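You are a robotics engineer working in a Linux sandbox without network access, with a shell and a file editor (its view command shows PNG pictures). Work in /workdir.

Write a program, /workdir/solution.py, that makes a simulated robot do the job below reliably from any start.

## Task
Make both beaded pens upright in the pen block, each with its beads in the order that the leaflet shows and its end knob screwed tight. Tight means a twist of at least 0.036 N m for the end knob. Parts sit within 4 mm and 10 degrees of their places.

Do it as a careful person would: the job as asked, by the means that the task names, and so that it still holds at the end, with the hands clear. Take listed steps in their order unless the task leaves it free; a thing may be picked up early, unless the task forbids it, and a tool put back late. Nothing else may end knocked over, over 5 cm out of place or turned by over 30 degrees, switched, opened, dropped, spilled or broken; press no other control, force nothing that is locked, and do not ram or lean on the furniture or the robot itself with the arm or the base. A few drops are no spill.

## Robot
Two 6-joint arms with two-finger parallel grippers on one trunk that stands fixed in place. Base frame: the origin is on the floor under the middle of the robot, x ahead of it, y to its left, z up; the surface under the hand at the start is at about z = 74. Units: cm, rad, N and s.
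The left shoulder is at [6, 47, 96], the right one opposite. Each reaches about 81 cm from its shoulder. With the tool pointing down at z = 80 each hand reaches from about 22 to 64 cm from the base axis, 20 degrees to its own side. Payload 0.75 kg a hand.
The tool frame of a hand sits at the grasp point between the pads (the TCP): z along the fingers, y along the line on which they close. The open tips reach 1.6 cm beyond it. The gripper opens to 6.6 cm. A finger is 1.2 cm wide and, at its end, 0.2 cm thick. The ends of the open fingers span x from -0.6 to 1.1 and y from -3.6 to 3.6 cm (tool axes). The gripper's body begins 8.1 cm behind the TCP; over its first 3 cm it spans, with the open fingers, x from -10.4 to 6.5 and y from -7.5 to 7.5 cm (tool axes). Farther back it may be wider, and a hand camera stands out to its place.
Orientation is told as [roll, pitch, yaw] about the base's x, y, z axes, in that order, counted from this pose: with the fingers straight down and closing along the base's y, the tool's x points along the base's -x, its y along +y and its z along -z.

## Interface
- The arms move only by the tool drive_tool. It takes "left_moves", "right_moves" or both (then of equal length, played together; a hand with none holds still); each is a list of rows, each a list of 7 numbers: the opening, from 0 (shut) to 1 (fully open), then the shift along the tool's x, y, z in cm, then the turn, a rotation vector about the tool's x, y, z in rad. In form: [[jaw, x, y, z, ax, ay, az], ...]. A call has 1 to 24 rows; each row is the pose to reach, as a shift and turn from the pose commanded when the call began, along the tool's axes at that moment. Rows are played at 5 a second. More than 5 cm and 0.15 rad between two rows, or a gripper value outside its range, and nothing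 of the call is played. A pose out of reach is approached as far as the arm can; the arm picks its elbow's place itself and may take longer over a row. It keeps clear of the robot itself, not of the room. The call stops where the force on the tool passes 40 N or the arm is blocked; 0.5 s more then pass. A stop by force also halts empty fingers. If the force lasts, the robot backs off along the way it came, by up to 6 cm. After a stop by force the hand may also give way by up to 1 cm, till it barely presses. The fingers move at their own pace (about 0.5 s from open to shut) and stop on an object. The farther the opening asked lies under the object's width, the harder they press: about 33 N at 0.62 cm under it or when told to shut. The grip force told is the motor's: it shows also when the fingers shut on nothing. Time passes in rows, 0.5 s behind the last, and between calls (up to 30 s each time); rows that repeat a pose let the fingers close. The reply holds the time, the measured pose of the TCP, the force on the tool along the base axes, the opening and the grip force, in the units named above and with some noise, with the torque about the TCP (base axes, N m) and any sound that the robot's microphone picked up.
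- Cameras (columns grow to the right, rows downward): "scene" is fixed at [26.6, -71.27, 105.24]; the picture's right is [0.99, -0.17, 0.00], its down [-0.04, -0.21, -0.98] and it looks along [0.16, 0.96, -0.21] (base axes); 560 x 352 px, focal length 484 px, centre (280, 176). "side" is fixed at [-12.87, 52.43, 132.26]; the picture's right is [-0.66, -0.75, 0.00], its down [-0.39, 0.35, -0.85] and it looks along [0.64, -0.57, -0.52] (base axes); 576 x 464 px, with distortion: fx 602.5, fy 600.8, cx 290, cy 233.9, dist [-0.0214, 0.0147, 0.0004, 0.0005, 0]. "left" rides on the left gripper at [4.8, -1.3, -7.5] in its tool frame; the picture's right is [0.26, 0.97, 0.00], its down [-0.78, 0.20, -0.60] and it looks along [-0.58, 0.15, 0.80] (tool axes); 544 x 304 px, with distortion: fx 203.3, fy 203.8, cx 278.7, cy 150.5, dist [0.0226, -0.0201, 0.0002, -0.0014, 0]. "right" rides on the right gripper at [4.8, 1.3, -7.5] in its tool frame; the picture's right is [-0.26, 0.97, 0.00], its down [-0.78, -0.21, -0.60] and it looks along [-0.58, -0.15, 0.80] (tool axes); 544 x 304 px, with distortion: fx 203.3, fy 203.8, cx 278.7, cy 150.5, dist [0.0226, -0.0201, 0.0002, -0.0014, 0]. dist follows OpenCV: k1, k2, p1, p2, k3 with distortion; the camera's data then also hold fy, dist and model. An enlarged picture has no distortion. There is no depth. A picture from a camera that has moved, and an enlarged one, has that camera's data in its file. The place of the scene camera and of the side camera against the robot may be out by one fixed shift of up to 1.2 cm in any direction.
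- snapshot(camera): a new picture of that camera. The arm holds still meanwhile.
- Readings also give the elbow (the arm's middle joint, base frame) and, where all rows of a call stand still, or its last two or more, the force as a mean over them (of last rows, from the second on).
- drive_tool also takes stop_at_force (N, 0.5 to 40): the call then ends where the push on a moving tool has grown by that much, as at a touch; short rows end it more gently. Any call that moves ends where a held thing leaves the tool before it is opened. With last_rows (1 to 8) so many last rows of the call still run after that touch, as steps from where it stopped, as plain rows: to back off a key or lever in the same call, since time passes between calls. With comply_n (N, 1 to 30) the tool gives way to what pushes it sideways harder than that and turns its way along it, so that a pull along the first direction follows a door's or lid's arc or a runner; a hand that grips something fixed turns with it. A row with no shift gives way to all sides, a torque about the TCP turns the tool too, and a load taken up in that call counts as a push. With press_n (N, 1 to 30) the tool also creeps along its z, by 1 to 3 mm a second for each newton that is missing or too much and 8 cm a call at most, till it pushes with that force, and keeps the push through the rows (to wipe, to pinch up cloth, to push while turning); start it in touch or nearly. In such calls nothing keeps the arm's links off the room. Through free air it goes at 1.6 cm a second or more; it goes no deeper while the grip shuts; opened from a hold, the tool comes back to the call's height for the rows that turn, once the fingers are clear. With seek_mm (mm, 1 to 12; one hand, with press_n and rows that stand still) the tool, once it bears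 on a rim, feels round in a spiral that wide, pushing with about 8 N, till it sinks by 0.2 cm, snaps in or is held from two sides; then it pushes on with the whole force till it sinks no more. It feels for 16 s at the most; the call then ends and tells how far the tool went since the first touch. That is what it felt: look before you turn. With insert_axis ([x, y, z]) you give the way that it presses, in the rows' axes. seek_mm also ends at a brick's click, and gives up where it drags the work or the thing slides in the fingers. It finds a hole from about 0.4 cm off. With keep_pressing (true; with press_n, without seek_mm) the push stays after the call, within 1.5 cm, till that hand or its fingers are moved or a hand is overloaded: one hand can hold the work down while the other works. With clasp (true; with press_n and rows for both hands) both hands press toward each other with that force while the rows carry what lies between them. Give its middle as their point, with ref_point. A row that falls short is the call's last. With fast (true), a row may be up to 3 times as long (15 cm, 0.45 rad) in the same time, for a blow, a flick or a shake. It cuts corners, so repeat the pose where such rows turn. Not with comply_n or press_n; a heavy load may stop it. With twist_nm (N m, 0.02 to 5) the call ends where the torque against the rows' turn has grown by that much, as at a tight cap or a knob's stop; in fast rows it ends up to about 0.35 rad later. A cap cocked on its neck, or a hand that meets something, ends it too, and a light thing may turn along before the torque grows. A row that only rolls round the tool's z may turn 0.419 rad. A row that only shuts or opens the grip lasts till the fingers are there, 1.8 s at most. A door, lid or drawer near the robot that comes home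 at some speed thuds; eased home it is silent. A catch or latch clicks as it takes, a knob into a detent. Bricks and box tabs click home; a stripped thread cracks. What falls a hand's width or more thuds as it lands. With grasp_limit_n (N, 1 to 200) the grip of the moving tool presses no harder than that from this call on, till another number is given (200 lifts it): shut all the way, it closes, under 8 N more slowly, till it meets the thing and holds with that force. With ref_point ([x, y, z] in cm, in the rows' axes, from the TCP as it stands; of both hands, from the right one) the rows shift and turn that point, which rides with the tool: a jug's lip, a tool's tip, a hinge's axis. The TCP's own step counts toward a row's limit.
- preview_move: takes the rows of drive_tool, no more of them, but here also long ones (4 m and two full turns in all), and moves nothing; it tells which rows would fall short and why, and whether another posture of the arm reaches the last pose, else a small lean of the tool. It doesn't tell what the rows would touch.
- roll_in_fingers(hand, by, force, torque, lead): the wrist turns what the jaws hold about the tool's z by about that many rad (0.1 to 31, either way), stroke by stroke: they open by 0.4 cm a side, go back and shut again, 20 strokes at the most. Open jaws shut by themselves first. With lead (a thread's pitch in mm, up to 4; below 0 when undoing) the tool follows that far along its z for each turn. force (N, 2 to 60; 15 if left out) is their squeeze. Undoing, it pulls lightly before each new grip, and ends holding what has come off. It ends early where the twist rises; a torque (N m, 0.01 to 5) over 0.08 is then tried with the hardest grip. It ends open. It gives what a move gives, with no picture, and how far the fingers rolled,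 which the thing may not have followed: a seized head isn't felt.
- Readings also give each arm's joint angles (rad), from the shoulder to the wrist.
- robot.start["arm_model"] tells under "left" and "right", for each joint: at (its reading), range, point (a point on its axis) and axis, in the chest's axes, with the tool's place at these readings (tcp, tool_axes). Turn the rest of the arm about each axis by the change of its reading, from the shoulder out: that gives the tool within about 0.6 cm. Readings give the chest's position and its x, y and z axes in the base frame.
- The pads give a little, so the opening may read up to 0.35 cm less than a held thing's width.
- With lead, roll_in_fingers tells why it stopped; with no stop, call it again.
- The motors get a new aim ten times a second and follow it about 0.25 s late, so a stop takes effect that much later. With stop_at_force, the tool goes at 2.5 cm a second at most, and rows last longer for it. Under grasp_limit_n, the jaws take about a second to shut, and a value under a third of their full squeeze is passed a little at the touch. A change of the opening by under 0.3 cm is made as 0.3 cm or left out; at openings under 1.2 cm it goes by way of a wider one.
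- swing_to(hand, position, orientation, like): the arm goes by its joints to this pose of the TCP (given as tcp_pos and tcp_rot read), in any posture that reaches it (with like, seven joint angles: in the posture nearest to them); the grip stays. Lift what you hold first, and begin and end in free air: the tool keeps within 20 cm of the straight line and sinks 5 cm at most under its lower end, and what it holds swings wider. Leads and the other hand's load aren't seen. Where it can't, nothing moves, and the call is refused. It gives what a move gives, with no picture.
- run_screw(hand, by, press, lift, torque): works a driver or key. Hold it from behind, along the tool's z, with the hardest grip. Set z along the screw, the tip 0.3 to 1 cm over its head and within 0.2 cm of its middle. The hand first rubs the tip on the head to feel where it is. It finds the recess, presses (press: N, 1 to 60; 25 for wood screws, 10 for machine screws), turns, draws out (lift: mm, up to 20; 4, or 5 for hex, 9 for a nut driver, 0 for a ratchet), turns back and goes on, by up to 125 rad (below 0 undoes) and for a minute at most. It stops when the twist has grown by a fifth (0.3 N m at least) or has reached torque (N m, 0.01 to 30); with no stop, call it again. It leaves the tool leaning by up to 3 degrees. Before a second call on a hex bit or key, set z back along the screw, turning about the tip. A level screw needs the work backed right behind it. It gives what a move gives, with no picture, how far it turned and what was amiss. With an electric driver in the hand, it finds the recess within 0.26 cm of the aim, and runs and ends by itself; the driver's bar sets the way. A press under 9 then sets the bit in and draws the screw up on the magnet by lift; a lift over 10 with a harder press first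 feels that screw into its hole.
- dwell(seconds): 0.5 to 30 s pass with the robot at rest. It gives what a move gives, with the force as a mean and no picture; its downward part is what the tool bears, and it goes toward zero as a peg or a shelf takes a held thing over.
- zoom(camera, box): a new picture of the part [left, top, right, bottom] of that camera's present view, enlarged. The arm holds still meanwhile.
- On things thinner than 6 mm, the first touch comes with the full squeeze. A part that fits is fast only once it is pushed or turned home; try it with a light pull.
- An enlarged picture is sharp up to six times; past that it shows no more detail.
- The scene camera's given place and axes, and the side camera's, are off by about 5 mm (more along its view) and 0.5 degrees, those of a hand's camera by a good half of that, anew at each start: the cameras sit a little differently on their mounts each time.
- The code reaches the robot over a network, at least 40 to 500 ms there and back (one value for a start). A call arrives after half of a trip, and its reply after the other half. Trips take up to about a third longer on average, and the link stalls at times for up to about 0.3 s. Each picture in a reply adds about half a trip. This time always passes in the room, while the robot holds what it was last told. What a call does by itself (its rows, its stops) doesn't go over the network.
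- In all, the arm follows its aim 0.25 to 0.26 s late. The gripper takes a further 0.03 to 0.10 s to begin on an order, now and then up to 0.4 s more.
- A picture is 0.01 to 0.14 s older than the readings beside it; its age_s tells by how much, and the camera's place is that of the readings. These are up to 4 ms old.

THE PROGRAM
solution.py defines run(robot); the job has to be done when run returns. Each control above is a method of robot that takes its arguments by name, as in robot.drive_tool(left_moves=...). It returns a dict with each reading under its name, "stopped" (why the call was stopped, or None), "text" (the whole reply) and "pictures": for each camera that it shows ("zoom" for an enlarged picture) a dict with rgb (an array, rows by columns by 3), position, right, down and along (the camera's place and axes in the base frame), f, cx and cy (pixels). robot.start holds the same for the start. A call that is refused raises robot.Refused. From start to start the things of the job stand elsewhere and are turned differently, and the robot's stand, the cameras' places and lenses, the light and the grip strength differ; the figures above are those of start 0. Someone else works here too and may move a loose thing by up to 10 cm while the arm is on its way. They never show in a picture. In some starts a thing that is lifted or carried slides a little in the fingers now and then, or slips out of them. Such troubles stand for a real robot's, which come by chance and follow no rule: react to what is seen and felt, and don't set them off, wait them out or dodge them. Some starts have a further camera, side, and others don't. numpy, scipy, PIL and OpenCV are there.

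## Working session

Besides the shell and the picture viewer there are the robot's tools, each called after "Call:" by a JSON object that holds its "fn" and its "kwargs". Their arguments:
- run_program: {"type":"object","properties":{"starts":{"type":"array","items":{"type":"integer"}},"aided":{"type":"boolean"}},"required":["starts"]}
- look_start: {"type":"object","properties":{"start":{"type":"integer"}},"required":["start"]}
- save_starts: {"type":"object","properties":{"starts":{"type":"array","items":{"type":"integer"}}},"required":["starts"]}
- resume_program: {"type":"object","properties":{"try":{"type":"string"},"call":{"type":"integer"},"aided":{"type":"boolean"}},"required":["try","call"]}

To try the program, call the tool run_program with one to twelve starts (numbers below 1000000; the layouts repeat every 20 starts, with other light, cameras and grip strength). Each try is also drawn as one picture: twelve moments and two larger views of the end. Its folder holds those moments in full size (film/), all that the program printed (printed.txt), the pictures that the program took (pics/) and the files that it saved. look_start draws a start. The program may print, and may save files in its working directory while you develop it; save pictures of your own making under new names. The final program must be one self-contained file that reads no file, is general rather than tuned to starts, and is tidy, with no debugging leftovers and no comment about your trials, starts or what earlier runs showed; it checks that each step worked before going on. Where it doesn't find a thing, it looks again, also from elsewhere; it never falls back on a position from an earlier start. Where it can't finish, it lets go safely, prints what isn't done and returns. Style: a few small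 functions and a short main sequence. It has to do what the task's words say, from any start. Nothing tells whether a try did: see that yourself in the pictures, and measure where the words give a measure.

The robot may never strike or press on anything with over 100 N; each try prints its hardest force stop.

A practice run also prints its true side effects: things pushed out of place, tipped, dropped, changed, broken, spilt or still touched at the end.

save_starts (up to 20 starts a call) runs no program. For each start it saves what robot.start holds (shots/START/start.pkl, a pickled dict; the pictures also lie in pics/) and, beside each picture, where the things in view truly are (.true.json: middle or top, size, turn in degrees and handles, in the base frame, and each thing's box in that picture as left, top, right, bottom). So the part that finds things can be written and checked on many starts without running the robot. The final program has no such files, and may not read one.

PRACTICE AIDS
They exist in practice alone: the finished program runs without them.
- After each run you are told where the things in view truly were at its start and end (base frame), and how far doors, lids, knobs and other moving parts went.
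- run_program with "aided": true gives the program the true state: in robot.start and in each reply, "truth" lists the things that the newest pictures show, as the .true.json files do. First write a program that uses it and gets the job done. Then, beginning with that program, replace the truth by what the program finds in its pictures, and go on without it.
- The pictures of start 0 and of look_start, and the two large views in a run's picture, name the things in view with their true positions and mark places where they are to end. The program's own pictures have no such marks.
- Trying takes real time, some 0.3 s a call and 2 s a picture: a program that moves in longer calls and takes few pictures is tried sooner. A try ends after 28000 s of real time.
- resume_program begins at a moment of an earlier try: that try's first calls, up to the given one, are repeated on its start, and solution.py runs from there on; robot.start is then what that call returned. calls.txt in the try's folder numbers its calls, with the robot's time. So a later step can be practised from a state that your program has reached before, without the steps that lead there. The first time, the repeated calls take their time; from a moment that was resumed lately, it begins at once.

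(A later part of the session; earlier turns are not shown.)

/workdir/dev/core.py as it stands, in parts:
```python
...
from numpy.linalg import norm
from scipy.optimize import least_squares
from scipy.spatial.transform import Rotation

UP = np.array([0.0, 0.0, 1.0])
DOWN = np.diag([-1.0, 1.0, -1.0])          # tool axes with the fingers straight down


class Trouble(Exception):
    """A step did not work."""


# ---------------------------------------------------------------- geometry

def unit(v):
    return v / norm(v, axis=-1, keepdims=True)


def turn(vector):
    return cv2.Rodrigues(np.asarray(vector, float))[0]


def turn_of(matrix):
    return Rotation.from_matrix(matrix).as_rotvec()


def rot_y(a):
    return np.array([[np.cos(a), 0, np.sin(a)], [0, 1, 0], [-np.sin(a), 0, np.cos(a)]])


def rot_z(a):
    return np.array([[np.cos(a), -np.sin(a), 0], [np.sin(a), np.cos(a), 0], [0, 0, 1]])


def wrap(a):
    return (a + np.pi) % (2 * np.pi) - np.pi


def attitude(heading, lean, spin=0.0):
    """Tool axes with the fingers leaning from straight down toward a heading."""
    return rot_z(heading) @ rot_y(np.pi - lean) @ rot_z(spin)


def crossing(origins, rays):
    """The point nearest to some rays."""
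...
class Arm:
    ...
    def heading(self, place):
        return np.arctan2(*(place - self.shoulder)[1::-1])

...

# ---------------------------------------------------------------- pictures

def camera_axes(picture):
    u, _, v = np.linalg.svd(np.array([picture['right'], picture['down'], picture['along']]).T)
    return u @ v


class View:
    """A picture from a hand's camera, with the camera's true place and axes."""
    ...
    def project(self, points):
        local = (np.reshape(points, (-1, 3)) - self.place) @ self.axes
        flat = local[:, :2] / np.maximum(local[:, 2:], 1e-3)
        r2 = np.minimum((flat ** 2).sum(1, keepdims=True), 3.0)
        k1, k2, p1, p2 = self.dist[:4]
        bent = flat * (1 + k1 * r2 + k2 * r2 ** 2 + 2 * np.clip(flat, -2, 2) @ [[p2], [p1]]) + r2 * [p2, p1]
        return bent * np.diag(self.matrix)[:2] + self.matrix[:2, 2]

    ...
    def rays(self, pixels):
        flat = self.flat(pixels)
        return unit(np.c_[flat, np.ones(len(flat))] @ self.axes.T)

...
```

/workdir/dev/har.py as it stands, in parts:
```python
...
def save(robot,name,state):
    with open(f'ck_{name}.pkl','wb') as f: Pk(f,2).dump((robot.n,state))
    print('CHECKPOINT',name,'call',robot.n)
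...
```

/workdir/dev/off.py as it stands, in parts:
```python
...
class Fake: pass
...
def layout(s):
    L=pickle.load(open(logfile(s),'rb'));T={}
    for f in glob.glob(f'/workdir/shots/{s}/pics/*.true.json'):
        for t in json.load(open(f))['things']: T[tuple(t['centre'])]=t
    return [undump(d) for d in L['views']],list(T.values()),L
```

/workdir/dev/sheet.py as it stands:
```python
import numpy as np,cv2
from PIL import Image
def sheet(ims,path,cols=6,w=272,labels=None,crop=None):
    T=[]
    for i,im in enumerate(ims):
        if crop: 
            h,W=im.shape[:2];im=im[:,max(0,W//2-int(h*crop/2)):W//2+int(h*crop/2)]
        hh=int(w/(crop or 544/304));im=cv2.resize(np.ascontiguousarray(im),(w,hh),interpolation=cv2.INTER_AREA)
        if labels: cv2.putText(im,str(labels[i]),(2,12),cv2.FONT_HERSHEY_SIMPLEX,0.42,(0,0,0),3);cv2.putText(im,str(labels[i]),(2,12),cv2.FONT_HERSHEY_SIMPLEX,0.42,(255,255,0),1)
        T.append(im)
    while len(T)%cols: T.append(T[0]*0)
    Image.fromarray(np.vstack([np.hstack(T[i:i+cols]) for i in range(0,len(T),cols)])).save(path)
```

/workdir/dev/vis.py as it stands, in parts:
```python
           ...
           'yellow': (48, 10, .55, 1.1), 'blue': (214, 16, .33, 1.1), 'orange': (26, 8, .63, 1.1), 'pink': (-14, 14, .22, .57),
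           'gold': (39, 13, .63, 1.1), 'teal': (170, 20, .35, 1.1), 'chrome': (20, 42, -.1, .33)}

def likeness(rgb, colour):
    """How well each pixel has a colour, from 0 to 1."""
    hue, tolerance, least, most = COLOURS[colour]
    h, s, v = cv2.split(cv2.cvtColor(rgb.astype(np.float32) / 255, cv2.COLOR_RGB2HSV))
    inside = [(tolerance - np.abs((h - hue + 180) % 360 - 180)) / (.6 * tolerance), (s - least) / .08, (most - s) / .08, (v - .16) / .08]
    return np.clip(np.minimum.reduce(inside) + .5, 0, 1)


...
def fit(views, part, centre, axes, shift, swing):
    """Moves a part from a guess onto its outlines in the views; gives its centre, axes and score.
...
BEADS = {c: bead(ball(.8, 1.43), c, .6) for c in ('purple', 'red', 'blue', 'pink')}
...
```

View /workdir/v/mos.png

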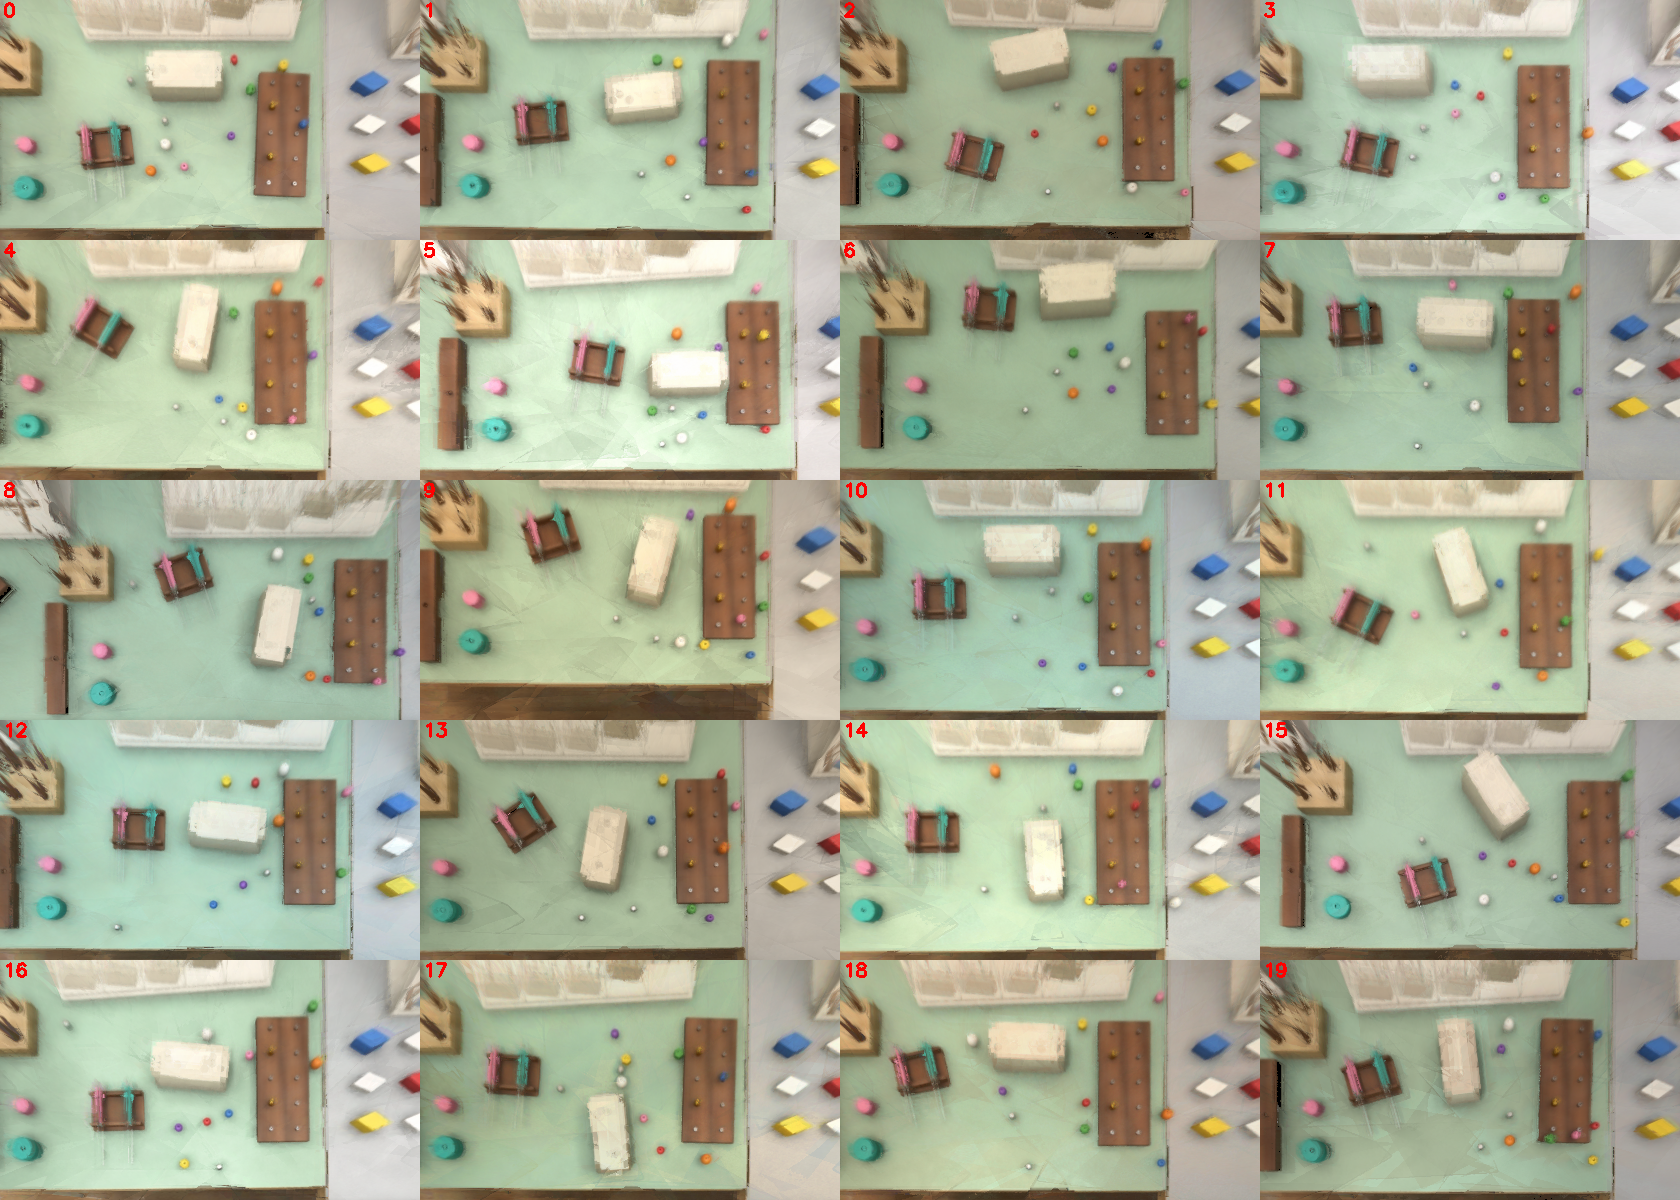

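```bash
cd /workdir && cp dev/core.py dev/core_old.py && python3 - <<'EOF'
s=open('dev/core.py').read()
a=s.index('UP = np.array');b=s.index('# ---------------------------------------------------------------- pictures')
new='''UP = np.array([0.0, 0.0, 1.0])


class Trouble(Exception):
    """A step did not work."""


# ---------------------------------------------------------------- geometry

def unit(v):
    return v / norm(v, axis=-1, keepdims=True)


def turn(vector):
    return Rotation.from_rotvec(vector).as_matrix()


def turn_of(matrix):
    return Rotation.from_matrix(matrix).as_rotvec()


def about(axis, angle):
    """The turn about x, y or z (0, 1, 2) by one angle or by many."""
    i, j = (axis + 1) % 3, (axis + 2) % 3
    c, s, m = np.cos(angle), np.sin(angle), np.zeros(np.shape(angle) + (3, 3))
    m[..., axis, axis], m[..., i, i], m[..., j, j], m[..., j, i], m[..., i, j] = 1, c, c, s, -s
    return m


def righting(direction):
    """The least turn that makes a direction point up."""
    axis = np.cross(direction, UP) + [1e-9, 0, 0]
    return turn(unit(axis) * np.arccos(np.clip(direction[..., 2:], -1, 1)))


def bearing(v):
    return np.arctan2(v[..., 1], v[..., 0])


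def wrap(a):
    return (a + np.pi) % (2 * np.pi) - np.pi


def lattice(*axes):
    """All combinations of some values, one to a row."""
    return np.stack(np.meshgrid(*axes, indexing='ij'), -1).reshape(-1, len(axes))


def attitude(heading, lean):
    """Tool axes with the fingers leaning from straight down toward a heading."""
    return about(2, heading) @ about(1, np.pi - lean)


def crossing(origins, rays):
    """The point nearest to some rays."""
    across = np.eye(3) - rays[:, :, None] * rays[:, None, :]
    return np.linalg.solve(across.sum(0) + 1e-9 * np.eye(3), np.einsum('nij,nj->i', across, origins))


# ---------------------------------------------------------------- one arm

class Arm:
    """An arm that is steered by the true pose of its tool.

    Its errors are 6 joint offsets, the base's tilt (2) and shift (3), the camera's turn (3) and
    shift (3) on its mount, and the sag of three joints under gravity.
    """
    ERROR_SIZE = np.array([.015, .01, .01, .05, .05, .05] + [.005] * 2 + [.3] * 3
                          + [.004] * 3 + [.3] * 3 + [.002] * 3)
    PLAY = np.array([.0025, .011, .004, .002, .003, .002])     # half of each joint's dead band, rad

    def __init__(self, robot, name):
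        self.robot, self.name, self.side = robot, name, 1 if name == 'left' else -1
        model = robot.start['arm_model'][name]
        self.signs = np.array([-self.side, 1, 1] * 2)[[0, 1, 2, 3, 4, 3]]
        points, chest = np.array(model['point']), np.array(robot.start['chest position'])
        self.shoulder = points[1] + chest
        self.links = norm(np.diff([points[1], points[3], points[5], model['tcp']], axis=0), axis=1)
        upper = points[3] - points[1]
        self.crank = np.arctan2(norm(upper[:2]), upper[2]) - model['at'][1]
        self.limits = np.delete(model['range'], 2, 0)
        self.errors = np.zeros(len(self.ERROR_SIZE))
        self.q = np.delete(model['at'], 2) * self.signs
        self.aim = self.q.copy()
        self.sag = np.zeros(6)
        self.opening = 6.6
        self.reply = robot.start
        self.held = None
        place, axes = self.read_pose(self.q)
        self.picture = robot.start['pictures'][name]
        self.mount = np.array([4.82, -1.275 * self.side, -7.46]), axes.T @ camera_axes(self.picture)
        self.camera_shift = self.picture['position'] - place - axes @ self.mount[0]

    def elbow(self, q):
        return self.shoulder + self.links[0] * (about(2, q[..., 0]) @ about(1, q[..., 1] + self.crank))[..., 2]

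    def read_pose(self, q):
        """The tool's place and axes as the robot reads them at joint angles q."""
        fore = about(2, q[..., 0]) @ about(1, q[..., 1] + q[..., 2])
        axes = fore @ about(2, q[..., 3]) @ about(1, q[..., 4]) @ about(2, q[..., 5])
        return self.elbow(q) + self.links[1] * fore[..., 2] + self.links[2] * axes[..., 2], axes

    def read_joints(self, place, axes):
        """The inverse of read_pose, with a straight elbow where the arm is too short."""
        upper, fore, hand = self.links
        wrist = place - hand * axes[..., 2] - self.shoulder
        far = np.clip(norm(wrist, axis=-1), 15, upper + fore - 1e-6)
        bend = np.arccos((far ** 2 - upper ** 2 - fore ** 2) / (2 * upper * fore))
        pitch = np.arccos(unit(wrist)[..., 2]) - np.arcsin(fore * np.sin(bend) / far)
        rest = about(1, -pitch - bend) @ about(2, -bearing(wrist)) @ axes
        return np.stack([bearing(wrist), pitch - self.crank, bend + self.crank, bearing(rest[..., 2]),
                         np.arccos(np.clip(rest[..., 2, 2], -1, 1)), np.arctan2(rest[..., 2, 1], -rest[..., 2, 0])], -1)

    def offsets(self, q, errors):
        fore, roll, bend = q[..., 1] + q[..., 2], q[..., 3], q[..., 4]
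        tool = np.sin(fore) * np.cos(bend) + np.cos(fore) * np.sin(bend) * np.cos(roll)
        wrist = np.cos(fore) * np.sin(bend) + np.sin(fore) * np.cos(bend) * np.cos(roll)
        loads = np.stack([np.sin(q[..., 1] + self.crank) + .6 * np.sin(fore) + .15 * tool, np.sin(fore) + .25 * tool, wrist], -1)
        return errors[:6] + (loads * errors[17:]) @ np.eye(6)[[1, 2, 4]]

    def pose(self, q=None, errors=None):
        """The tool's true place and axes."""
        q, errors = self.q if q is None else q, self.errors if errors is None else errors
        place, axes = self.read_pose(q + self.offsets(q, errors))
        tilt = about(0, errors[6]) @ about(1, errors[7])
        return self.shoulder + errors[8:11] + (place - self.shoulder) @ tilt.T, tilt @ axes

    def camera_pose(self, q, errors=None):
        errors = self.errors if errors is None else errors
        place, axes = self.pose(q, errors)
        return place + axes @ (self.mount[0] + errors[14:17]), axes @ turn(errors[11:14]) @ self.mount[1]

    def joints_for(self, place, axes):
        """The joint readings at which the tool truly has a pose, or many; NaN where there are none."""
        tilt = about(0, self.errors[6]) @ about(1, self.errors[7])
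        true = self.read_joints(self.shoulder + (place - self.shoulder - self.errors[8:11]) @ tilt, tilt.T @ axes)
        q = wrap(true - self.offsets(true, self.errors))
        good = (self.leeway(q) > .03) & (np.minimum(q, true)[..., 2] > self.crank + .15) & (np.minimum(q, true)[..., 4] > .12)
        return np.where(good[..., None], q, np.nan)

    def leeway(self, q):
        return np.minimum(q - self.limits[:, 0], self.limits[:, 1] - q).min(-1)

    def strain(self, q):
        """How awkward postures are: near a joint's end, or with the elbow or the wrist nearly straight."""
        return .02 / self.leeway(q) ** 2 + .1 / (q[..., 2] - self.crank) ** 2 + .1 / q[..., 4] ** 2

    def note(self, reply):
        """Takes the joint angles from a reply, refined by the finer reading of the tool's place."""
        self.reply = reply
        q = np.delete(reply[self.name + '_joint angles'], 2) * self.signs
        place = self.read_pose(q)[0]
        slope = (self.read_pose(q + 1e-4 * np.eye(6))[0] - place).T / 1e-4
        miss = reply[self.name + '_tcp_pos'] - place
        self.q = q + slope.T @ np.linalg.solve(slope @ slope.T + 100 * np.eye(3), miss)

    @property
    def width(self):
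        return self.reply[self.name + '_width']

    def play(self, aims, **options):
        """Sends joint aims as rows, in as many calls as it takes."""
        aims = list(aims)
        while aims:
            place, axes = self.read_pose(self.aim)
            rows = []
            while aims and len(rows) < 24 and not (rows and norm(rows[-1][4:]) > 2.7):
                self.aim = aims.pop(0)
                goal, goal_axes = self.read_pose(self.aim)
                rows.append([float(v) for v in (self.opening / 6.6, *axes.T @ (goal - place), *turn_of(axes.T @ goal_axes))])
            self.note(self.robot.drive_tool(**{self.name + '_moves': rows}, **options))
            if self.reply['stopped']:
                self.aim = self.q.copy()
                raise Trouble(f'the {self.name} arm {self.reply["stopped"]}')

    def steps(self, start, end, pace):
        """Joint aims from start to end, at most pace cm apart at the tool."""
        places, axes = self.read_pose(np.linspace(start, end, 9))
        shift = norm(np.diff(places, axis=0), axis=1).max()
        angle = norm(turn_of(axes[:-1].transpose(0, 2, 1) @ axes[1:]), axis=1).max()
        count = max(8 * shift / pace, 8 * angle / .13, np.abs(end - start).max() / .2, 1)
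        return list(np.linspace(start, end, int(np.ceil(count)) + 1)[1:])

    def follow(self, path, rest=1, pace=4.0, touching=False, **options):
        """Moves through a list of joint readings, leading the joints by their friction and their sag."""
        aims, before = [self.aim], self.q
        for last, q in zip([self.q, *path], path):
            aims += self.steps(aims[-1], q - self.sag + self.PLAY * np.clip((q - last) / .0018, -1, 1) ** 3, pace)
        self.play(aims[1:] + aims[-1:] * rest, **options)
        if not touching and rest:
            lag, moved = self.q - self.aim, self.q - (before if len(path) < 2 else path[-2])
            stuck = np.clip(self.sag, lag - self.PLAY, lag + self.PLAY)
            self.sag += .7 * (np.where(np.abs(moved) > .002, lag + np.sign(moved) * self.PLAY, stuck) - self.sag)

    def line(self, start, end, spacing=1.0):
        """The joint readings along a straight line between two poses."""
        swing = turn_of(start[1].T @ end[1])
        count = int(max(norm(end[0] - start[0]) / spacing, norm(swing) / .08)) + 1
        t = np.arange(1, count + 1)[:, None] / count
        return self.joints_for(start[0] + t * (end[0] - start[0]), start[1] @ turn(t * swing))

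    def glide(self, place, axes=None, pace=1.0, **options):
        """Moves the tool along a straight line, by pace cm a row."""
        start = self.pose()
        path = self.line(start, (place, start[1] if axes is None else axes), pace)
        if not np.abs(np.diff([self.q, *path], axis=0)).max() < .7:
            raise Trouble(f'the {self.name} arm cannot reach {place.round(1)}')
        self.follow(path, **options)

    def grip(self, opening, force=200):
        self.opening = opening
        self.play([self.aim], grasp_limit_n=force)

    def look(self, point=None, radius=None):
        """A picture from the hand's camera: all of it, or enlarged on a ball around a point."""
        if point is None:
            picture = self.robot.snapshot(camera=self.name)['pictures'][self.name]
        else:
            whole = View(self, self.picture, self.q)
            height, width = whole.rgb.shape[:2]
            ball = whole.project(point + radius * np.vstack([whole.axes.T[:2], -whole.axes.T[:2]]))
            half = max(np.ptp(ball[:, 1]), np.ptp(ball[:, 0]) * height / width, height / 6) / 2
            half = np.array([width / height, 1]) * min(half, height / 2.2)
            middle = np.clip(ball.mean(0), half, [width, height] - half)
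            box = [int(round(v)) for v in (*middle - half, *middle + half)]
            picture = self.robot.zoom(camera=self.name, box=box)['pictures']['zoom']
        axes = camera_axes(picture) @ self.mount[1].T
        q = self.read_joints(picture['position'] - self.camera_shift - axes @ self.mount[0], axes)
        return View(self, picture, q if np.abs(q - self.q).max() < .05 else self.q)


'''
s=s[:a]+new+s[b:]
s=s.replace("from scipy.optimize import least_squares\n","")
s=s.replace("self.signs = np.array([-self.side, 1, 1] * 2)[[0, 1, 2, 3, 4, 3]]","self.signs = np.array([-self.side, 1, 1, -self.side, 1, -self.side])")
open('dev/core.py','w').write(s)
EOF
cat > /tmp/c.py <<'EOF'
import os;os.environ['PARTS']='core vis'
exec(open('/workdir/dev/off.py').read())
V,T,L=layout(17);r=Fake();r.start=L['start']
for k,n in enumerate(('left','right')):
    a=Arm(r,n);a.errors=L['errors'][k]
    for d in L['views']:
        if d['arm']==n:
            p,R=a.camera_pose(d['q']);assert norm(p-d['place'])<.01,(p,d['place'])
    Q=np.array([d['q'] for d in L['views'] if d['arm']==n]);print(np.abs(a.joints_for(*a.pose(Q))-Q).max(),a.strain(Q),a.limits.T,a.crank)
    t=time.time()
    for i in range(100): a.joints_for(*a.pose(Q[0]))
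    print(time.time()-t)
print([t for t in T if t['name'] not in('round bead','large bead','faceted bead')])
for s in (8,18,19,5): print([t for t in layout(s)[2]['truth'] if not any(w in t['name'] for w in ('bead','knob','blank','block')) or 'board' in t['name']])
EOF
dev/py /tmp/c.py
```

```text
2.263346005115796e-06 [0.15 0.12 0.2  0.34 0.29 0.31 0.26 0.29 0.32 0.15 2.23 0.14] [[-3.05 -1.82  0.03 -3.05 -1.83 -3.05]
 [ 3.05  1.22  3.11  3.05  2.2   3.05]] 0.1960560828836721
0.013922691345214844
1.7399634167525324e-05 [0.15 0.12 0.2  0.34 0.29 0.3  0.26 0.29 0.32 0.15 2.25 0.14] [[-3.05 -1.82  0.03 -3.05 -1.83 -3.05]
 [ 3.05  1.22  3.11  3.05  2.2   3.05]] 0.1960426066701459
0.015042543411254883
[{'name': 'pen block', 'centre': [34.8, 3.9, 75.9], 'size': [14.0, 6.6, 3.8], 'yaw': 5.0, 'tilt': 0, 'foot_top_z': [74.0, 77.8], 'box': [130, -42, 191, 47]}, {'name': 'spacer bead', 'centre': [41.2, -13.1, 75.8], 'size': [1.5, 1.5, 1.0], 'yaw': -92.0, 'tilt': 0, 'foot_top_z': [75.3, 76.3], 'box': [45, -8, 59, 4]}, {'name': 'pen blank', 'centre': [44.4, 26.8, 76.2], 'size': [1.2, 1.2, 16.3], 'yaw': -94.0, 'tilt': 90, 'foot_top_z': [75.4, 77.0], 'box': [269, 56, 304, 130]}, {'name': 'spacer bead', 'centre': [51.2, -13.4, 75.8], 'size': [1.5, 1.5, 1.0], 'yaw': -92.0, 'tilt': 0, 'foot_top_z': [75.3, 76.3], 'box': [55, 55, 67, 65]}, {'name': 'pen blank', 'centre': [44.1, 21.2, 76.2], 'size': [1.2, 1.2, 16.3], 'yaw': -94.0, 'tilt': 90, 'foot_top_z': [75.4, 77.0], 'box': [244, 42, 275, 121]}, {'name': 'end knob', 'centre': [44.4, 14.1, 74.7], 'size': [1.3, 1.3, 1.4], 'yaw': 22.0, 'tilt': 0, 'foot_top_z': [74.0, 75.4], 'box': [218, 68, 226, 76]}, {'name': 'end knob', 'centre': [48.2, 2.0, 74.7], 'size': [1.3, 1.3, 1.4], 'yaw': -87.0, 'tilt': 0, 'foot_top_z': [74.0, 75.4], 'box': [149, 66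, 159, 74]}, {'name': 'pen rest', 'centre': [47.4, 23.8, 75.0], 'size': [10.4, 8.0, 2.1], 'yaw': -94.0, 'tilt': 0, 'foot_top_z': [74.0, 76.1], 'box': [237, 74, 297, 126]}]
[]
[{'name': 'spacer ring', 'centre': [32.4, 36.5, 75.0], 'size': [4.8, 4.8, 2.0], 'yaw': -90.0, 'tilt': 0, 'foot_top_z': [74.0, 76.0]}]
[{'name': 'spacer ring', 'centre': [32.4, 31.5, 75.0], 'size': [4.8, 4.8, 2.0], 'yaw': -90.0, 'tilt': 0, 'foot_top_z': [74.0, 76.0]}]
[{'name': 'spacer ring', 'centre': [32.4, 26.5, 75.0], 'size': [4.8, 4.8, 2.0], 'yaw': -90.0, 'tilt': 0, 'foot_top_z': [74.0, 76.0]}]
```

```bash
cd /workdir && cat > dev/map.py <<'EOF'


# ---------------------------------------------------------------- the table from above

TABLE, CELL = 74.0, .2
XS, YS = np.arange(16, 84, CELL), np.arange(-56, 56, CELL)
CELLS = lattice(XS, YS).reshape(len(XS), len(YS), 2)


def cell(points):
    """The index into a map of the table at some points."""
    return tuple(np.clip(np.rint((points[..., k] - axis[0]) / CELL).astype(int), 0, len(axis) - 1) for k, axis in enumerate((XS, YS)))


def disc(radius):
    reach = np.arange(-int(radius / CELL + .5), int(radius / CELL + .5) + 1)
    return (np.hypot(*np.meshgrid(reach, reach)) <= radius / CELL + .3).astype(np.uint8)


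def sample(view, image, points):
    """What an image of a view shows at some points; NaN outside it and where the black hands hide them."""
    hands = cv2.morphologyEx((view.rgb.max(2) < 70).astype(np.uint8), cv2.MORPH_OPEN, np.ones((15, 15)), borderValue=0)
    image = image.astype(np.float32)
    image[cv2.dilate(hands, np.ones((9, 9))) > 0] = np.nan
    pixels = view.project(points).reshape(*points.shape[:2], 2).astype(np.float32)
    return cv2.remap(image, pixels, None, cv2.INTER_LINEAR, borderValue=(np.nan,) * 4)


def level(z):
    return np.dstack([CELLS, np.full(CELLS.shape[:2], z)])


def mosaic(views, z):
    """The plane at a height as most views show it."""
    stack = np.sort([sample(v, v.rgb, level(z)) for v in views], 0)
    middle = np.isfinite(stack).sum(0, keepdims=True) // 2
    return np.nan_to_num(np.take_along_axis(stack, middle, 0)[0])


def carve(views, ground):
    """How high things may stand: all that no two views see the table through."""
    coarse, heights = CELLS[::3, ::3], np.arange(TABLE + .6, TABLE + 22, .7)
    points = np.concatenate([np.dstack([coarse, np.full(coarse.shape[:2], z)]) for z in heights])
    clear, seen = np.zeros((2, *points.shape[:2]))
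    for view in views:
        change = np.log(sample(view, view.rgb, level(TABLE)) + 10) - np.log(ground + 10)
        change = np.abs(change - np.nanmedian(change[::4, ::4], (0, 1))).max(2)
        change = cv2.dilate(np.nan_to_num(change, nan=-1), np.ones((3, 3)))
        drop = (view.place[2] - TABLE) / np.maximum(view.place[2] - points[..., 2:], 1e-3)
        feet = (view.place[:2] + (points[..., :2] - view.place[:2]) * drop - CELLS[0, 0]) / CELL
        behind = cv2.remap(change, feet[..., ::-1].astype(np.float32), None, cv2.INTER_NEAREST, borderValue=-1)
        seen += behind >= 0
        clear += (behind >= 0) & (behind < .13)
    solid = ((seen >= 3) & (clear < np.maximum(2, .2 * seen))).reshape(len(heights), *coarse.shape[:2])
    top = TABLE + .7 * np.cumprod(solid, 0).sum(0)
    return cv2.resize(top, None, fx=3, fy=3, interpolation=cv2.INTER_NEAREST)[1:len(XS) + 1, 1:len(YS) + 1]
EOF
cat > /tmp/b.py <<'EOF'
import os;os.environ['PARTS']='core vis map'
exec(open('/workdir/dev/off.py').read())
out=[]
for s in (5,8,16,6,18,1):
    V,T,L=layout(s);t=time.time()
    M=mosaic(V,74.);t1=time.time();H=carve(V,M);print(t1-t,time.time()-t1,H.shape,M.shape)
    C=cv2.applyColorMap(np.clip((H-74)*16,0,255).astype(np.uint8),cv2.COLORMAP_TURBO)[...,::-1]
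    out.append(np.hstack([M.astype(np.uint8)[::-1,::-1][40:-20,40:-40],C[::-1,::-1][40:-20,40:-40]]))
Image.fromarray(np.vstack([np.hstack(out[i:i+2]) for i in range(0,6,2)])).save('/workdir/v/mos.png')
EOF
dev/py /tmp/b.py
```

```text
0.700598955154419 1.4402999877929688 (340, 560) (340, 560, 3)
0.5320394039154053 1.4149672985076904 (340, 560) (340, 560, 3)
0.605078935623169 1.4207472801208496 (340, 560) (340, 560, 3)
0.562788724899292 1.4887747764587402 (340, 560) (340, 560, 3)
0.6091034412384033 1.538844108581543 (340, 560) (340, 560, 3)
0.5910325050354004 1.3964145183563232 (340, 560) (340, 560, 3)
```

View /workdir/v/mos.png

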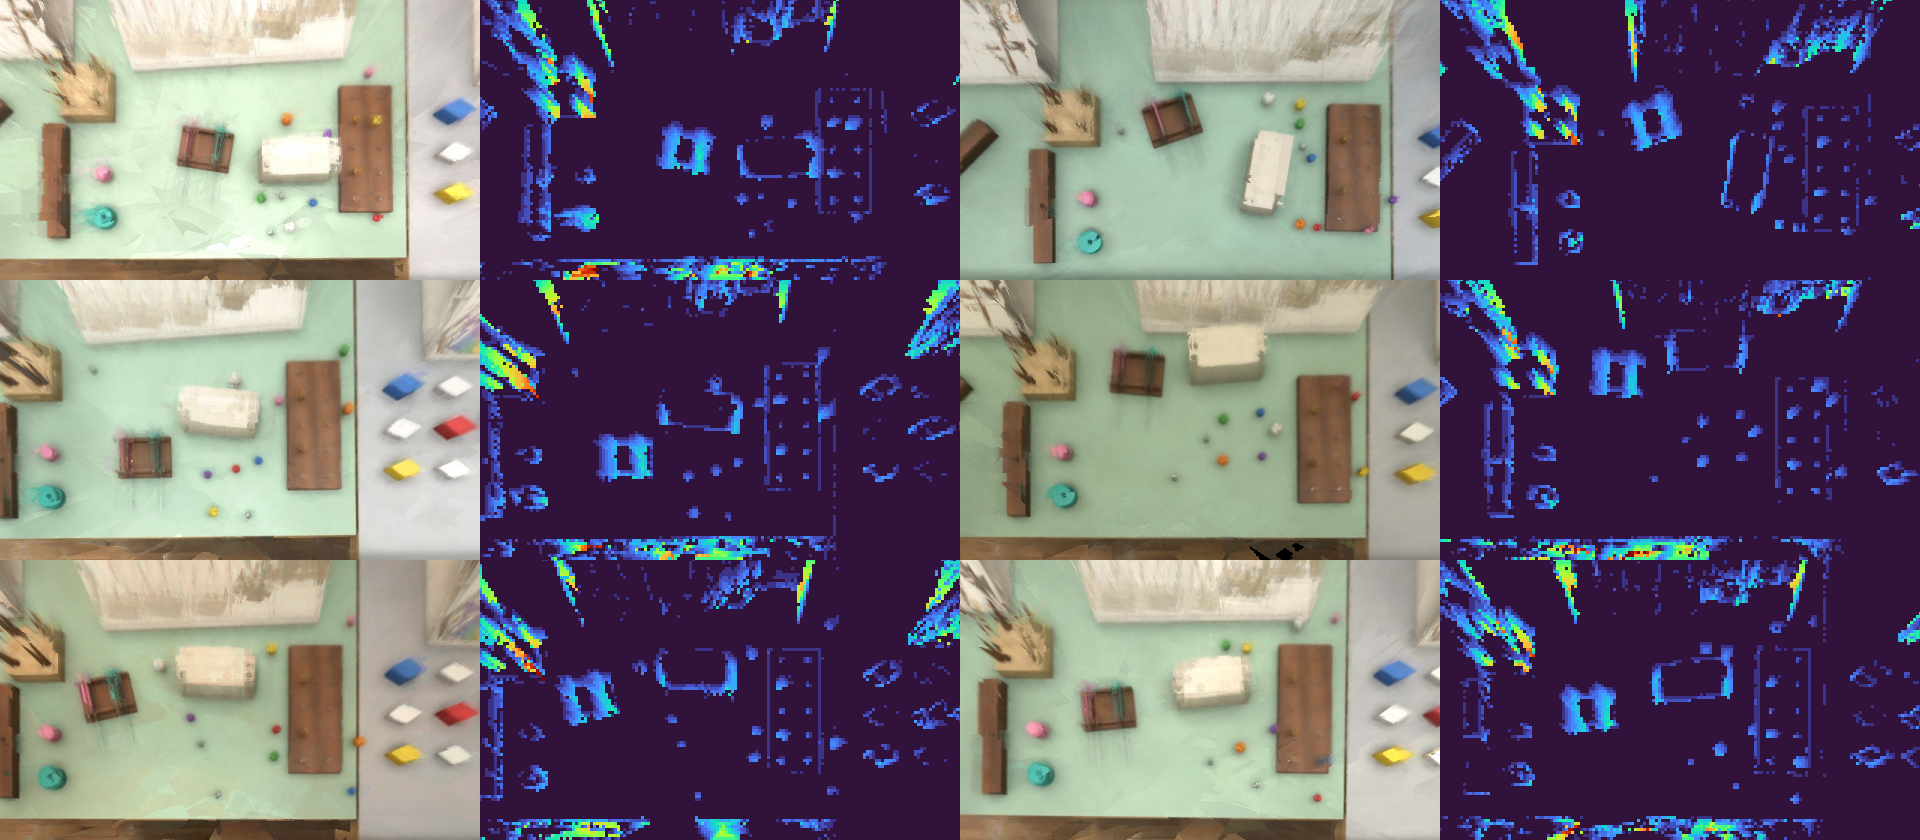

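```bash
cd /workdir && cat >> dev/map.py <<'EOF'


def spread(image, radius):
    kernel = disc(radius).astype(np.float32)
    return cv2.filter2D(image, -1, kernel / kernel.sum())


def surround(image, inner, outer):
    a, b = disc(inner).sum(), disc(outer).sum()
    return (b * spread(image, outer) - a * spread(image, inner)) / (b - a)


def peaks(score, z, count):
    """The best local maxima of a map, as points at a height with their scores."""
    found = np.argwhere((score >= cv2.dilate(score, disc(1.0))) & (score > 0))
    return sorted(((score[i, j], np.array([XS[i], YS[j], z])) for i, j in found), key=lambda p: -p[0])[:count]


def coloured(views, colour, z):
    """The share of the views that show a colour at each place of a plane."""
    stack = np.array([sample(v, likeness(v.rgb, colour), level(z)) for v in views])
    return (np.nansum(stack, 0) / (np.isfinite(stack).sum(0) + 1)).astype(np.float32)
EOF
cat > /tmp/d.py <<'EOF'
import os;os.environ['PARTS']='core vis map'
exec(open('/workdir/dev/off.py').read())
import re
KIND=dict(purple='round',red='round',blue='round',pink='round',white='large',orange='large',green='facet',yellow='facet',gold='space',chrome='end k')
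R=dict(round=.8,large=1.05,facet=.9,space=.7);R['end k']=.6
for s in map(int,sys.argv[1:]):
    V,T,L=layout(s);t0=time.time();row=[]
    for c,k in KIND.items():
        r=R[k];C=[]
        for z in (74.9,75.9):
            m=coloured(V,c,z);C+=peaks(spread(m,.75*r)-surround(m,r+.4,r+1.0),z,8)
        C.sort(key=lambda p:-p[0]);D=[]
        for v,p in C:
            if all(norm(p[:2]-q[:2])>1.5 for _,q in D): D.append((v,p))
        P=np.array([t['centre'] for t in T if t['name'][:5]==k])
        ok=[norm(P[:,:2]-p[:2],axis=1).min()<.9 for v,p in D];n=2 if c in('gold','chrome') else 1
        good=[i for i in range(len(D)) if ok[i]][:n];bad=[i for i in range(len(D)) if not ok[i]]
        f=D[bad[0]] if bad else (0,np.zeros(3))
        row.append(f"{c[:3]} {'/'.join('%d'%(100*D[i][0]) for i in good)}:{100*f[0]:.0f}"+('' if good==list(range(n)) else f' RANK{good}{f[1].round()}'))
    print(s,' '.join(row),round(time.time()-t0),flush=True)
EOF
(dev/py /tmp/d.py 0 1 2 3 4 5 6 7 8 9 > /tmp/o1 & dev/py /tmp/d.py 10 11 12 13 14 15 16 17 18 19 > /tmp/o2; wait); cat /tmp/o1 /tmp/o2
```

```text
0 pur 79:2 red 64:55 blu 80:53 pin 82:72 whi 81:41 ora 85:42 gre 89:9 yel 83:54 gol 68/55:69 RANK[1, 2][ 57. -15.  75.] chr 63/58:79 RANK[3, 5][41.  9. 75.] 10
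1 pur 90:1 red 75:51 blu 85:55 pin :80 RANK[][ 63. -27.  75.] whi :49 RANK[][ 62. -19.  75.] ora 86:31 gre 76:7 yel 74:55 gol 73/64:60 chr :62 RANK[][ 36. -18.  75.] 10
2 pur 71:2 red 78:51 blu 74:55 pin 77:74 whi :81 RANK[][ 33. -16.  75.] ora 91:45 gre 79:6 yel 89:54 gol :87 RANK[][48. -8. 75.] chr 69/42:63 RANK[0, 11][ 33. -16.  75.] 10
3 pur :79 RANK[][31. -6. 75.] red :61 RANK[][51. -2. 75.] blu :84 RANK[][53.  3. 75.] pin :68 RANK[][47.  3. 75.] whi :49 RANK[][ 58. -46.  75.] ora :59 RANK[][ 43. -23.  75.] gre 67:8 yel :63 RANK[][59. -7. 75.] gol 65/48:54 RANK[0, 3][ 36. -30.  75.] chr :72 RANK[][ 40. -18.  75.] 10
4 pur 63:1 red 54:53 blu 73:52 pin 80:71 whi 55:45 ora 72:37 gre 77:9 yel 71:50 gol 74/66:53 chr 56/51:66 RANK[7, 9][31. -8. 75.] 10
5 pur 50:1 red 72:50 blu 84:53 pin 68:59 whi :46 RANK[][40. -5. 75.] ora 62:31 gre 84:8 yel 69:53 gol 61/53:64 RANK[1, 3][ 51. -26.  75.] chr 57:65 RANK[5][ 31. -10.  75.] 10
6 pur 76:2 red 71:51 blu 85:54 pin 86:69 whi 85:44 ora 89:44 gre 90:1 yel 82:66 gol 76/69:83 RANK[1, 2][ 37. -32.  75.] chr :81 RANK[][ 46. -15.  75.] 10
7 pur 78:4 red 89:52 blu 85:54 pin 73:72 whi 59:42 ora 83:34 gre 77:6 yel 88:56 gol 74/69:74 RANK[0, 2][47. -9. 75.] chr :66 RANK[][ 36. -15.  75.] 10
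8 pur 81:7 red 65:49 blu 85:53 pin 81:75 whi 31:47 RANK[13][60. 49. 76.] ora 78:22 gre 76:8 yel 83:58 gol 69/54:69 RANK[0, 2][ 54. -20.  75.] chr :68 RANK[][ 42. -28.  75.] 10
9 pur 62:2 red 75:49 blu 79:48 pin 79:65 whi 80:44 ora 83:58 gre 87:1 yel 87:52 gol 70/69:65 chr 75/68:69 RANK[0, 2][57. 12. 76.] 10
10 pur 74:2 red 62:54 blu 88:54 pin 74:68 whi :39 RANK[][ 60. -50.  76.] ora 81:28 gre 87:7 yel 81:66 gol 72/57:51 chr :58 RANK[][ 46. -18.  75.] 10
11 pur 64:0 red 74:51 blu :77 RANK[][49. -6. 75.] pin 77:74 whi 67:50 ora 71:32 gre :91 RANK[][ 41. -19.  76.] yel :77 RANK[][ 55. -26.  75.] gol :73 RANK[][ 55. -26.  75.] chr :66 RANK[][ 35. -13.  75.] 10
12 pur 71:5 red 60:56 blu 91:53 pin 64:60 whi :44 RANK[][ 59. -44.  76.] ora 70:18 gre 74:4 yel 73:53 gol 63/48:51 RANK[0, 2][ 50. -14.  75.] chr :60 RANK[][ 50. -22.  76.] 10
13 pur 73:0 red 83:48 blu 87:56 pin 84:71 whi 91:47 ora 89:55 gre 80:9 yel 91:56 gol 74/64:89 RANK[1, 2][58. -7. 75.] chr 59/52:81 RANK[3, 6][44. -7. 75.] 10
14 pur 75:0 red 88:51 blu 86:50 pin 89:65 whi :48 RANK[][35.  3. 75.] ora 81:45 gre 90:6 yel 72:54 gol 68/60:64 RANK[0, 2][60. 11. 75.] chr 50:64 RANK[7][ 36. -12.  75.] 10
15 pur 79:4 red 75:52 blu 84:54 pin 83:75 whi 74:49 ora 90:38 gre 71:5 yel 82:56 gol 75/68:78 RANK[1, 2][ 30. -31.  75.] chr 55/53:85 RANK[4, 5][34. -3. 75.] 10
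16 pur 84:1 red 72:55 blu 90:54 pin 84:59 whi 54:47 ora 83:30 gre 83:10 yel 69:53 gol 66/54:56 RANK[0, 2][ 37. -29.  75.] chr :66 RANK[][55.  1. 75.] 10
17 pur 81:1 red 80:54 blu 85:56 pin 75:68 whi 62:42 ora 78:41 gre 92:9 yel 91:54 gol 71/63:79 RANK[1, 2][50.  1. 75.] chr 53/50:56 RANK[1, 6][46.  2. 75.] 10
18 pur 79:0 red 84:54 blu 82:54 pin 79:68 whi 72:43 ora 85:55 gre 88:8 yel 85:56 gol 73/65:79 RANK[1, 2][57. -6. 75.] chr 50/44:62 RANK[5, 9][44. 28. 76.] 10
19 pur 81:3 red 82:51 blu :84 RANK[][ 55. -26.  75.] pin 84:73 whi 75:47 ora 87:55 gre 84:6 yel 81:57 gol 69:79 RANK[2][ 30. -25.  75.] chr 63/51:67 RANK[1, 5][57. -8. 75.] 11
```

```bash
cd /workdir && sed -i "s/'chrome': (20, 42, -.1, .33)}/'chrome': (20, 42, -.1, .33), 'wood': (20, 16, .3, .75)}/" dev/vis.py && cat > /tmp/d.py <<'EOF'
import os;os.environ['PARTS']='core vis map'
exec(open('/workdir/dev/off.py').read())
KIND=dict(purple='round',green='facet',red='round',blue='round',pink='round',orange='large',yellow='facet',gold='space',white='large',chrome='end k')
R=dict(round=.8,large=1.05,facet=.9,space=.7);R['end k']=.6
for s in map(int,sys.argv[1:]):
    V,T,L=layout(s);t0=time.time();row=[];taken=[];off=None;D3=[]
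    wood=coloured(V,'wood',74.9)
    for c,k in KIND.items():
        r=R[k];C=[]
        for z in (74.9,75.9):
            m=coloured(V,c,z);sc=spread(m,.75*r)-surround(m,r+.4,r+1.0)
            if c in('white','chrome'): sc-=.4*surround(wood,r+.4,r+1.)
            if c=='gold': sc+=.2*surround(wood,r+.4,r+1.)
            C+=peaks(sc,z,20)
        C.sort(key=lambda p:-p[0]);D=[]
        for v,p in C:
            if all(norm(p[:2]-q[:2])>1.3 for q in [d[1] for d in D]+taken): D.append((v,p))
        P=np.array([t['centre'] for t in T if t['name'][:5]==k])
        if c not in('white','chrome','gold'):
            p=D[0][1];W=sorted([v for v in V if np.nan_to_num(sample(v,likeness(v.rgb,c),p[None,None]+[0,0,.1])).max()>.3],key=lambda v:norm(v.place-p))[:6]
            cc,_,sc=fit(W,BEADS[c][:1],p,np.eye(3),.4,0);t=P[norm(P-cc,axis=1).argmin()];D3.append(np.r_[t[:2],cc-t])
        off=np.median(D3,0)[2:]
        ok=[norm(P[:,:2]+off[:2]-p[:2],axis=1).min()<1.0 for v,p in D];n=2 if c in('gold','chrome') else 1
        good=[i for i in range(len(D)) if ok[i]][:n];bad=[i for i in range(len(D)) if not ok[i]]
        taken+=[D[i][1] for i in good]
        f=D[bad[0]] if bad else (0,np.zeros(3))
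        if c in('white','chrome','gold') or good!=[0]: row.append(f"{c[:3]} {'/'.join('%d'%(100*D[i][0]) for i in good)}:{100*f[0]:.0f}"+('' if good==list(range(n)) else f' RANK{good}{[D[i][1][:2].round().tolist() for i in bad[:3]]}'))
    print(s,off,np.std(D3,0)[2:],' '.join(row),flush=True)
EOF
(dev/py /tmp/d.py 0 1 2 3 4 5 6 7 8 9 > /tmp/o1 & dev/py /tmp/d.py 10 11 12 13 14 15 16 17 18 19 > /tmp/o2; wait); cat /tmp/o1 /tmp/o2
```

```text
0 [ 0.22  0.09 -0.21] [0.05 0.03 0.05] gol 86/73:53 whi 81:41 chr 63/58:54
1 [-0.24 -0.56  0.11] [0.13 0.15 0.07] gol 90/81:58 whi 49:46 chr 34:49 RANK[10][[42.0, 32.0], [63.0, 20.0], [47.0, -9.0]]
2 [ 0.63 -0.03 -0.2 ] [0.06 0.04 0.04] gol 89/84:56 whi 72:42 chr 69/42:55 RANK[0, 3][[44.0, 17.0], [42.0, 33.0], [36.0, 19.0]]
3 [-0.81  0.06 -0.25] [0.04 0.02 0.05] gol 83/65:54 whi 29:49 RANK[16][[58.0, -46.0], [57.0, -44.0], [58.0, -42.0]] chr 44/37:49 RANK[1, 10][[40.0, 38.0], [37.0, 24.0], [44.0, 23.0]]
4 [-0.06 -0.56 -0.3 ] [0.09 0.11 0.03] gol 91/84:53 whi 55:42 chr 56/51:57 RANK[1, 3][[42.0, 37.0], [58.0, 23.0], [48.0, 22.0]]
5 [-0.14  0.09 -0.11] [0.05 0.05 0.11] gol 78/69:55 whi 33:46 RANK[5][[40.0, -5.0], [64.0, -19.0], [40.0, -17.0]] chr 57/32:45 RANK[0, 11][[42.0, 5.0], [40.0, -4.0], [51.0, 9.0]]
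6 [-0.02  0.03 -0.05] [0.04 0.03 0.04] gol 92/85:58 whi 85:44 chr 39/34:44 RANK[3, 9][[61.0, 15.0], [42.0, 27.0], [65.0, 10.0]]
7 [-0.31  0.06 -0.25] [0.03 0.03 0.03] gol 92/87:56 whi 59:42 chr 38:44 RANK[4][[58.0, 27.0], [58.0, -45.0], [41.0, 38.0]]
8 [ 0.1   0.19 -0.11] [0.03 0.05 0.06] gol 87/71:47 whi 31:43 RANK[8][[60.0, 49.0], [60.0, -32.0], [34.0, -14.0]] chr 31:41 RANK[16][[55.0, 9.0], [60.0, 49.0], [37.0, -38.0]]
9 [ 0.21 -0.13 -0.19] [0.03 0.03 0.08] gol 87/87:61 whi 80:44 chr 75/68:49
10 [-0.34  0.01 -0.13] [0.03 0.04 0.05] gol 89/74:42 whi 23:38 RANK[10][[60.0, -39.0], [59.0, -50.0], [16.0, -46.0]] chr :43 RANK[][[41.0, 38.0], [59.0, -39.0], [59.0, -51.0]]
11 [-0.69 -0.26 -0.09] [0.03 0.05 0.06] gol 87/70:50 whi 67:44 chr 37/34:52 RANK[9, 13][[41.0, 38.0], [48.0, 23.0], [41.0, 26.0]]
12 [-0.15  0.02  0.19] [0.06 0.06 0.04] gol 79/61:40 whi :44 RANK[][[59.0, -44.0], [59.0, -56.0], [34.0, -16.0]] chr :50 RANK[][[59.0, -44.0], [34.0, -15.0], [53.0, 39.0]]
13 [ 0.14  0.62 -0.  ] [0.08 0.13 0.03] gol 90/80:59 whi 91:45 chr 59/52:44
14 [-0.11  0.5   0.02] [0.05 0.09 0.08] gol 85/77:57 whi :48 RANK[][[35.0, 3.0], [35.0, -2.0], [64.0, -18.0]] chr 50/40:55 RANK[1, 7][[41.0, 38.0], [34.0, 3.0], [52.0, 27.0]]
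15 [ 0.1  -0.15 -0.14] [0.12 0.04 0.09] gol 93/85:56 whi 74:49 chr 55/53:46
16 [0.25 0.42 0.11] [0.13 0.1  0.04] gol 83/70:56 whi 54:47 chr :43 RANK[][[66.0, -11.0], [42.0, 38.0], [63.0, 29.0]]
17 [ 0.   -0.07  0.02] [0.03 0.03 0.06] gol 88/80:53 whi 62:42 chr 53/50:41
18 [-0.36  0.12  0.07] [0.03 0.01 0.05] gol 90/82:53 whi 72:42 chr 50/44:46 RANK[0, 2][[41.0, 38.0], [52.0, 30.0], [44.0, 28.0]]
19 [-0.6  -0.26 -0.13] [0.04 0.03 0.06] gol 87/86:56 whi 75:42 chr 63/51:48
```

```bash
cd /workdir && cat > /tmp/e.py <<'EOF'
import os;os.environ['PARTS']='core vis map'
exec(open('/workdir/dev/off.py').read())
np.set_printoptions(precision=2,suppress=True,linewidth=220)
tiles=[]
for s in range(20):
    V,T,L=layout(s);row=[]
    b=np.array([t['centre'] for t in T if t['name']=='pen block'][0])+[0,0,1.9]
    for n in('left','right'):
        W=[v for v in V if v.arm==n]
        P=np.c_[lattice(np.arange(28,60,2.),np.arange(-10,24,2.)),np.full(16*17,74.)][None]
        m=np.array([np.nanmedian(sample(v,v.rgb,P)[0],0) for v in W]);bl=np.array([np.nanmedian(sample(v,v.rgb,(b+lattice([-1.5,0,1.5],[-1.5,0,1.5],[0]))[None])[0],0) for v in W])
        px=np.concatenate([v.rgb[::4,::4].reshape(-1,3) for v in W]).astype(float);px=px[px.max(1)<250];w=np.median(px[px.min(1)>np.percentile(px.min(1),93)],0)
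        mm,bb=np.nanmedian(m,0),np.nanmedian(bl,0)
        row+=[mm.round(),np.nanstd(m[:,1]).round(),np.nanstd(m[:,0]/m[:,1]).round(3),(bb/mm),(w/mm)]
    print(s,*row)
    K=[t['centre'] for t in T if t['name']=='end knob']
    for k in K:
        W=sorted([v for v in V if np.isfinite(sample(v,v.rgb,np.array(k)[None,None])).all()],key=lambda v:norm(v.place-k))
        for v in (W[0],W[3],W[6]):
            x,y=v.project(np.array(k))[0];tiles.append(cv2.resize(cv2.getRectSubPix(v.rgb,(36,36),(float(x),float(y))),(100,100),interpolation=cv2.INTER_CUBIC))
Image.fromarray(np.vstack([np.hstack(tiles[i:i+12]) for i in range(0,120,12)])).save('/workdir/v/k.png')
EOF
dev/py /tmp/e.py
```

```text
0 [173. 192. 164.] 12.0 0.003 [1.42 1.23 1.28] [1.37 1.18 1.27] [195. 213. 180.] 12.0 0.007 [1.31 1.18 1.24] [1.22 1.06 1.14]
1 [173. 195. 167.] 10.0 0.006 [1.44 1.22 1.27] [1.37 1.17 1.26] [198. 223. 188.] 9.0 0.004 [1.29 1.14 1.19] [1.18 1.03 1.11]Traceback (most recent call last):
  File "/tmp/e.py", line 19, in <module>
    for v in (W[0],W[3],W[6]):
                        ~^^^
IndexError: list index out of range
```

View /workdir/v/k.png

```text
The path /workdir/v/k.png does not exist. Please provide a valid path.
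```

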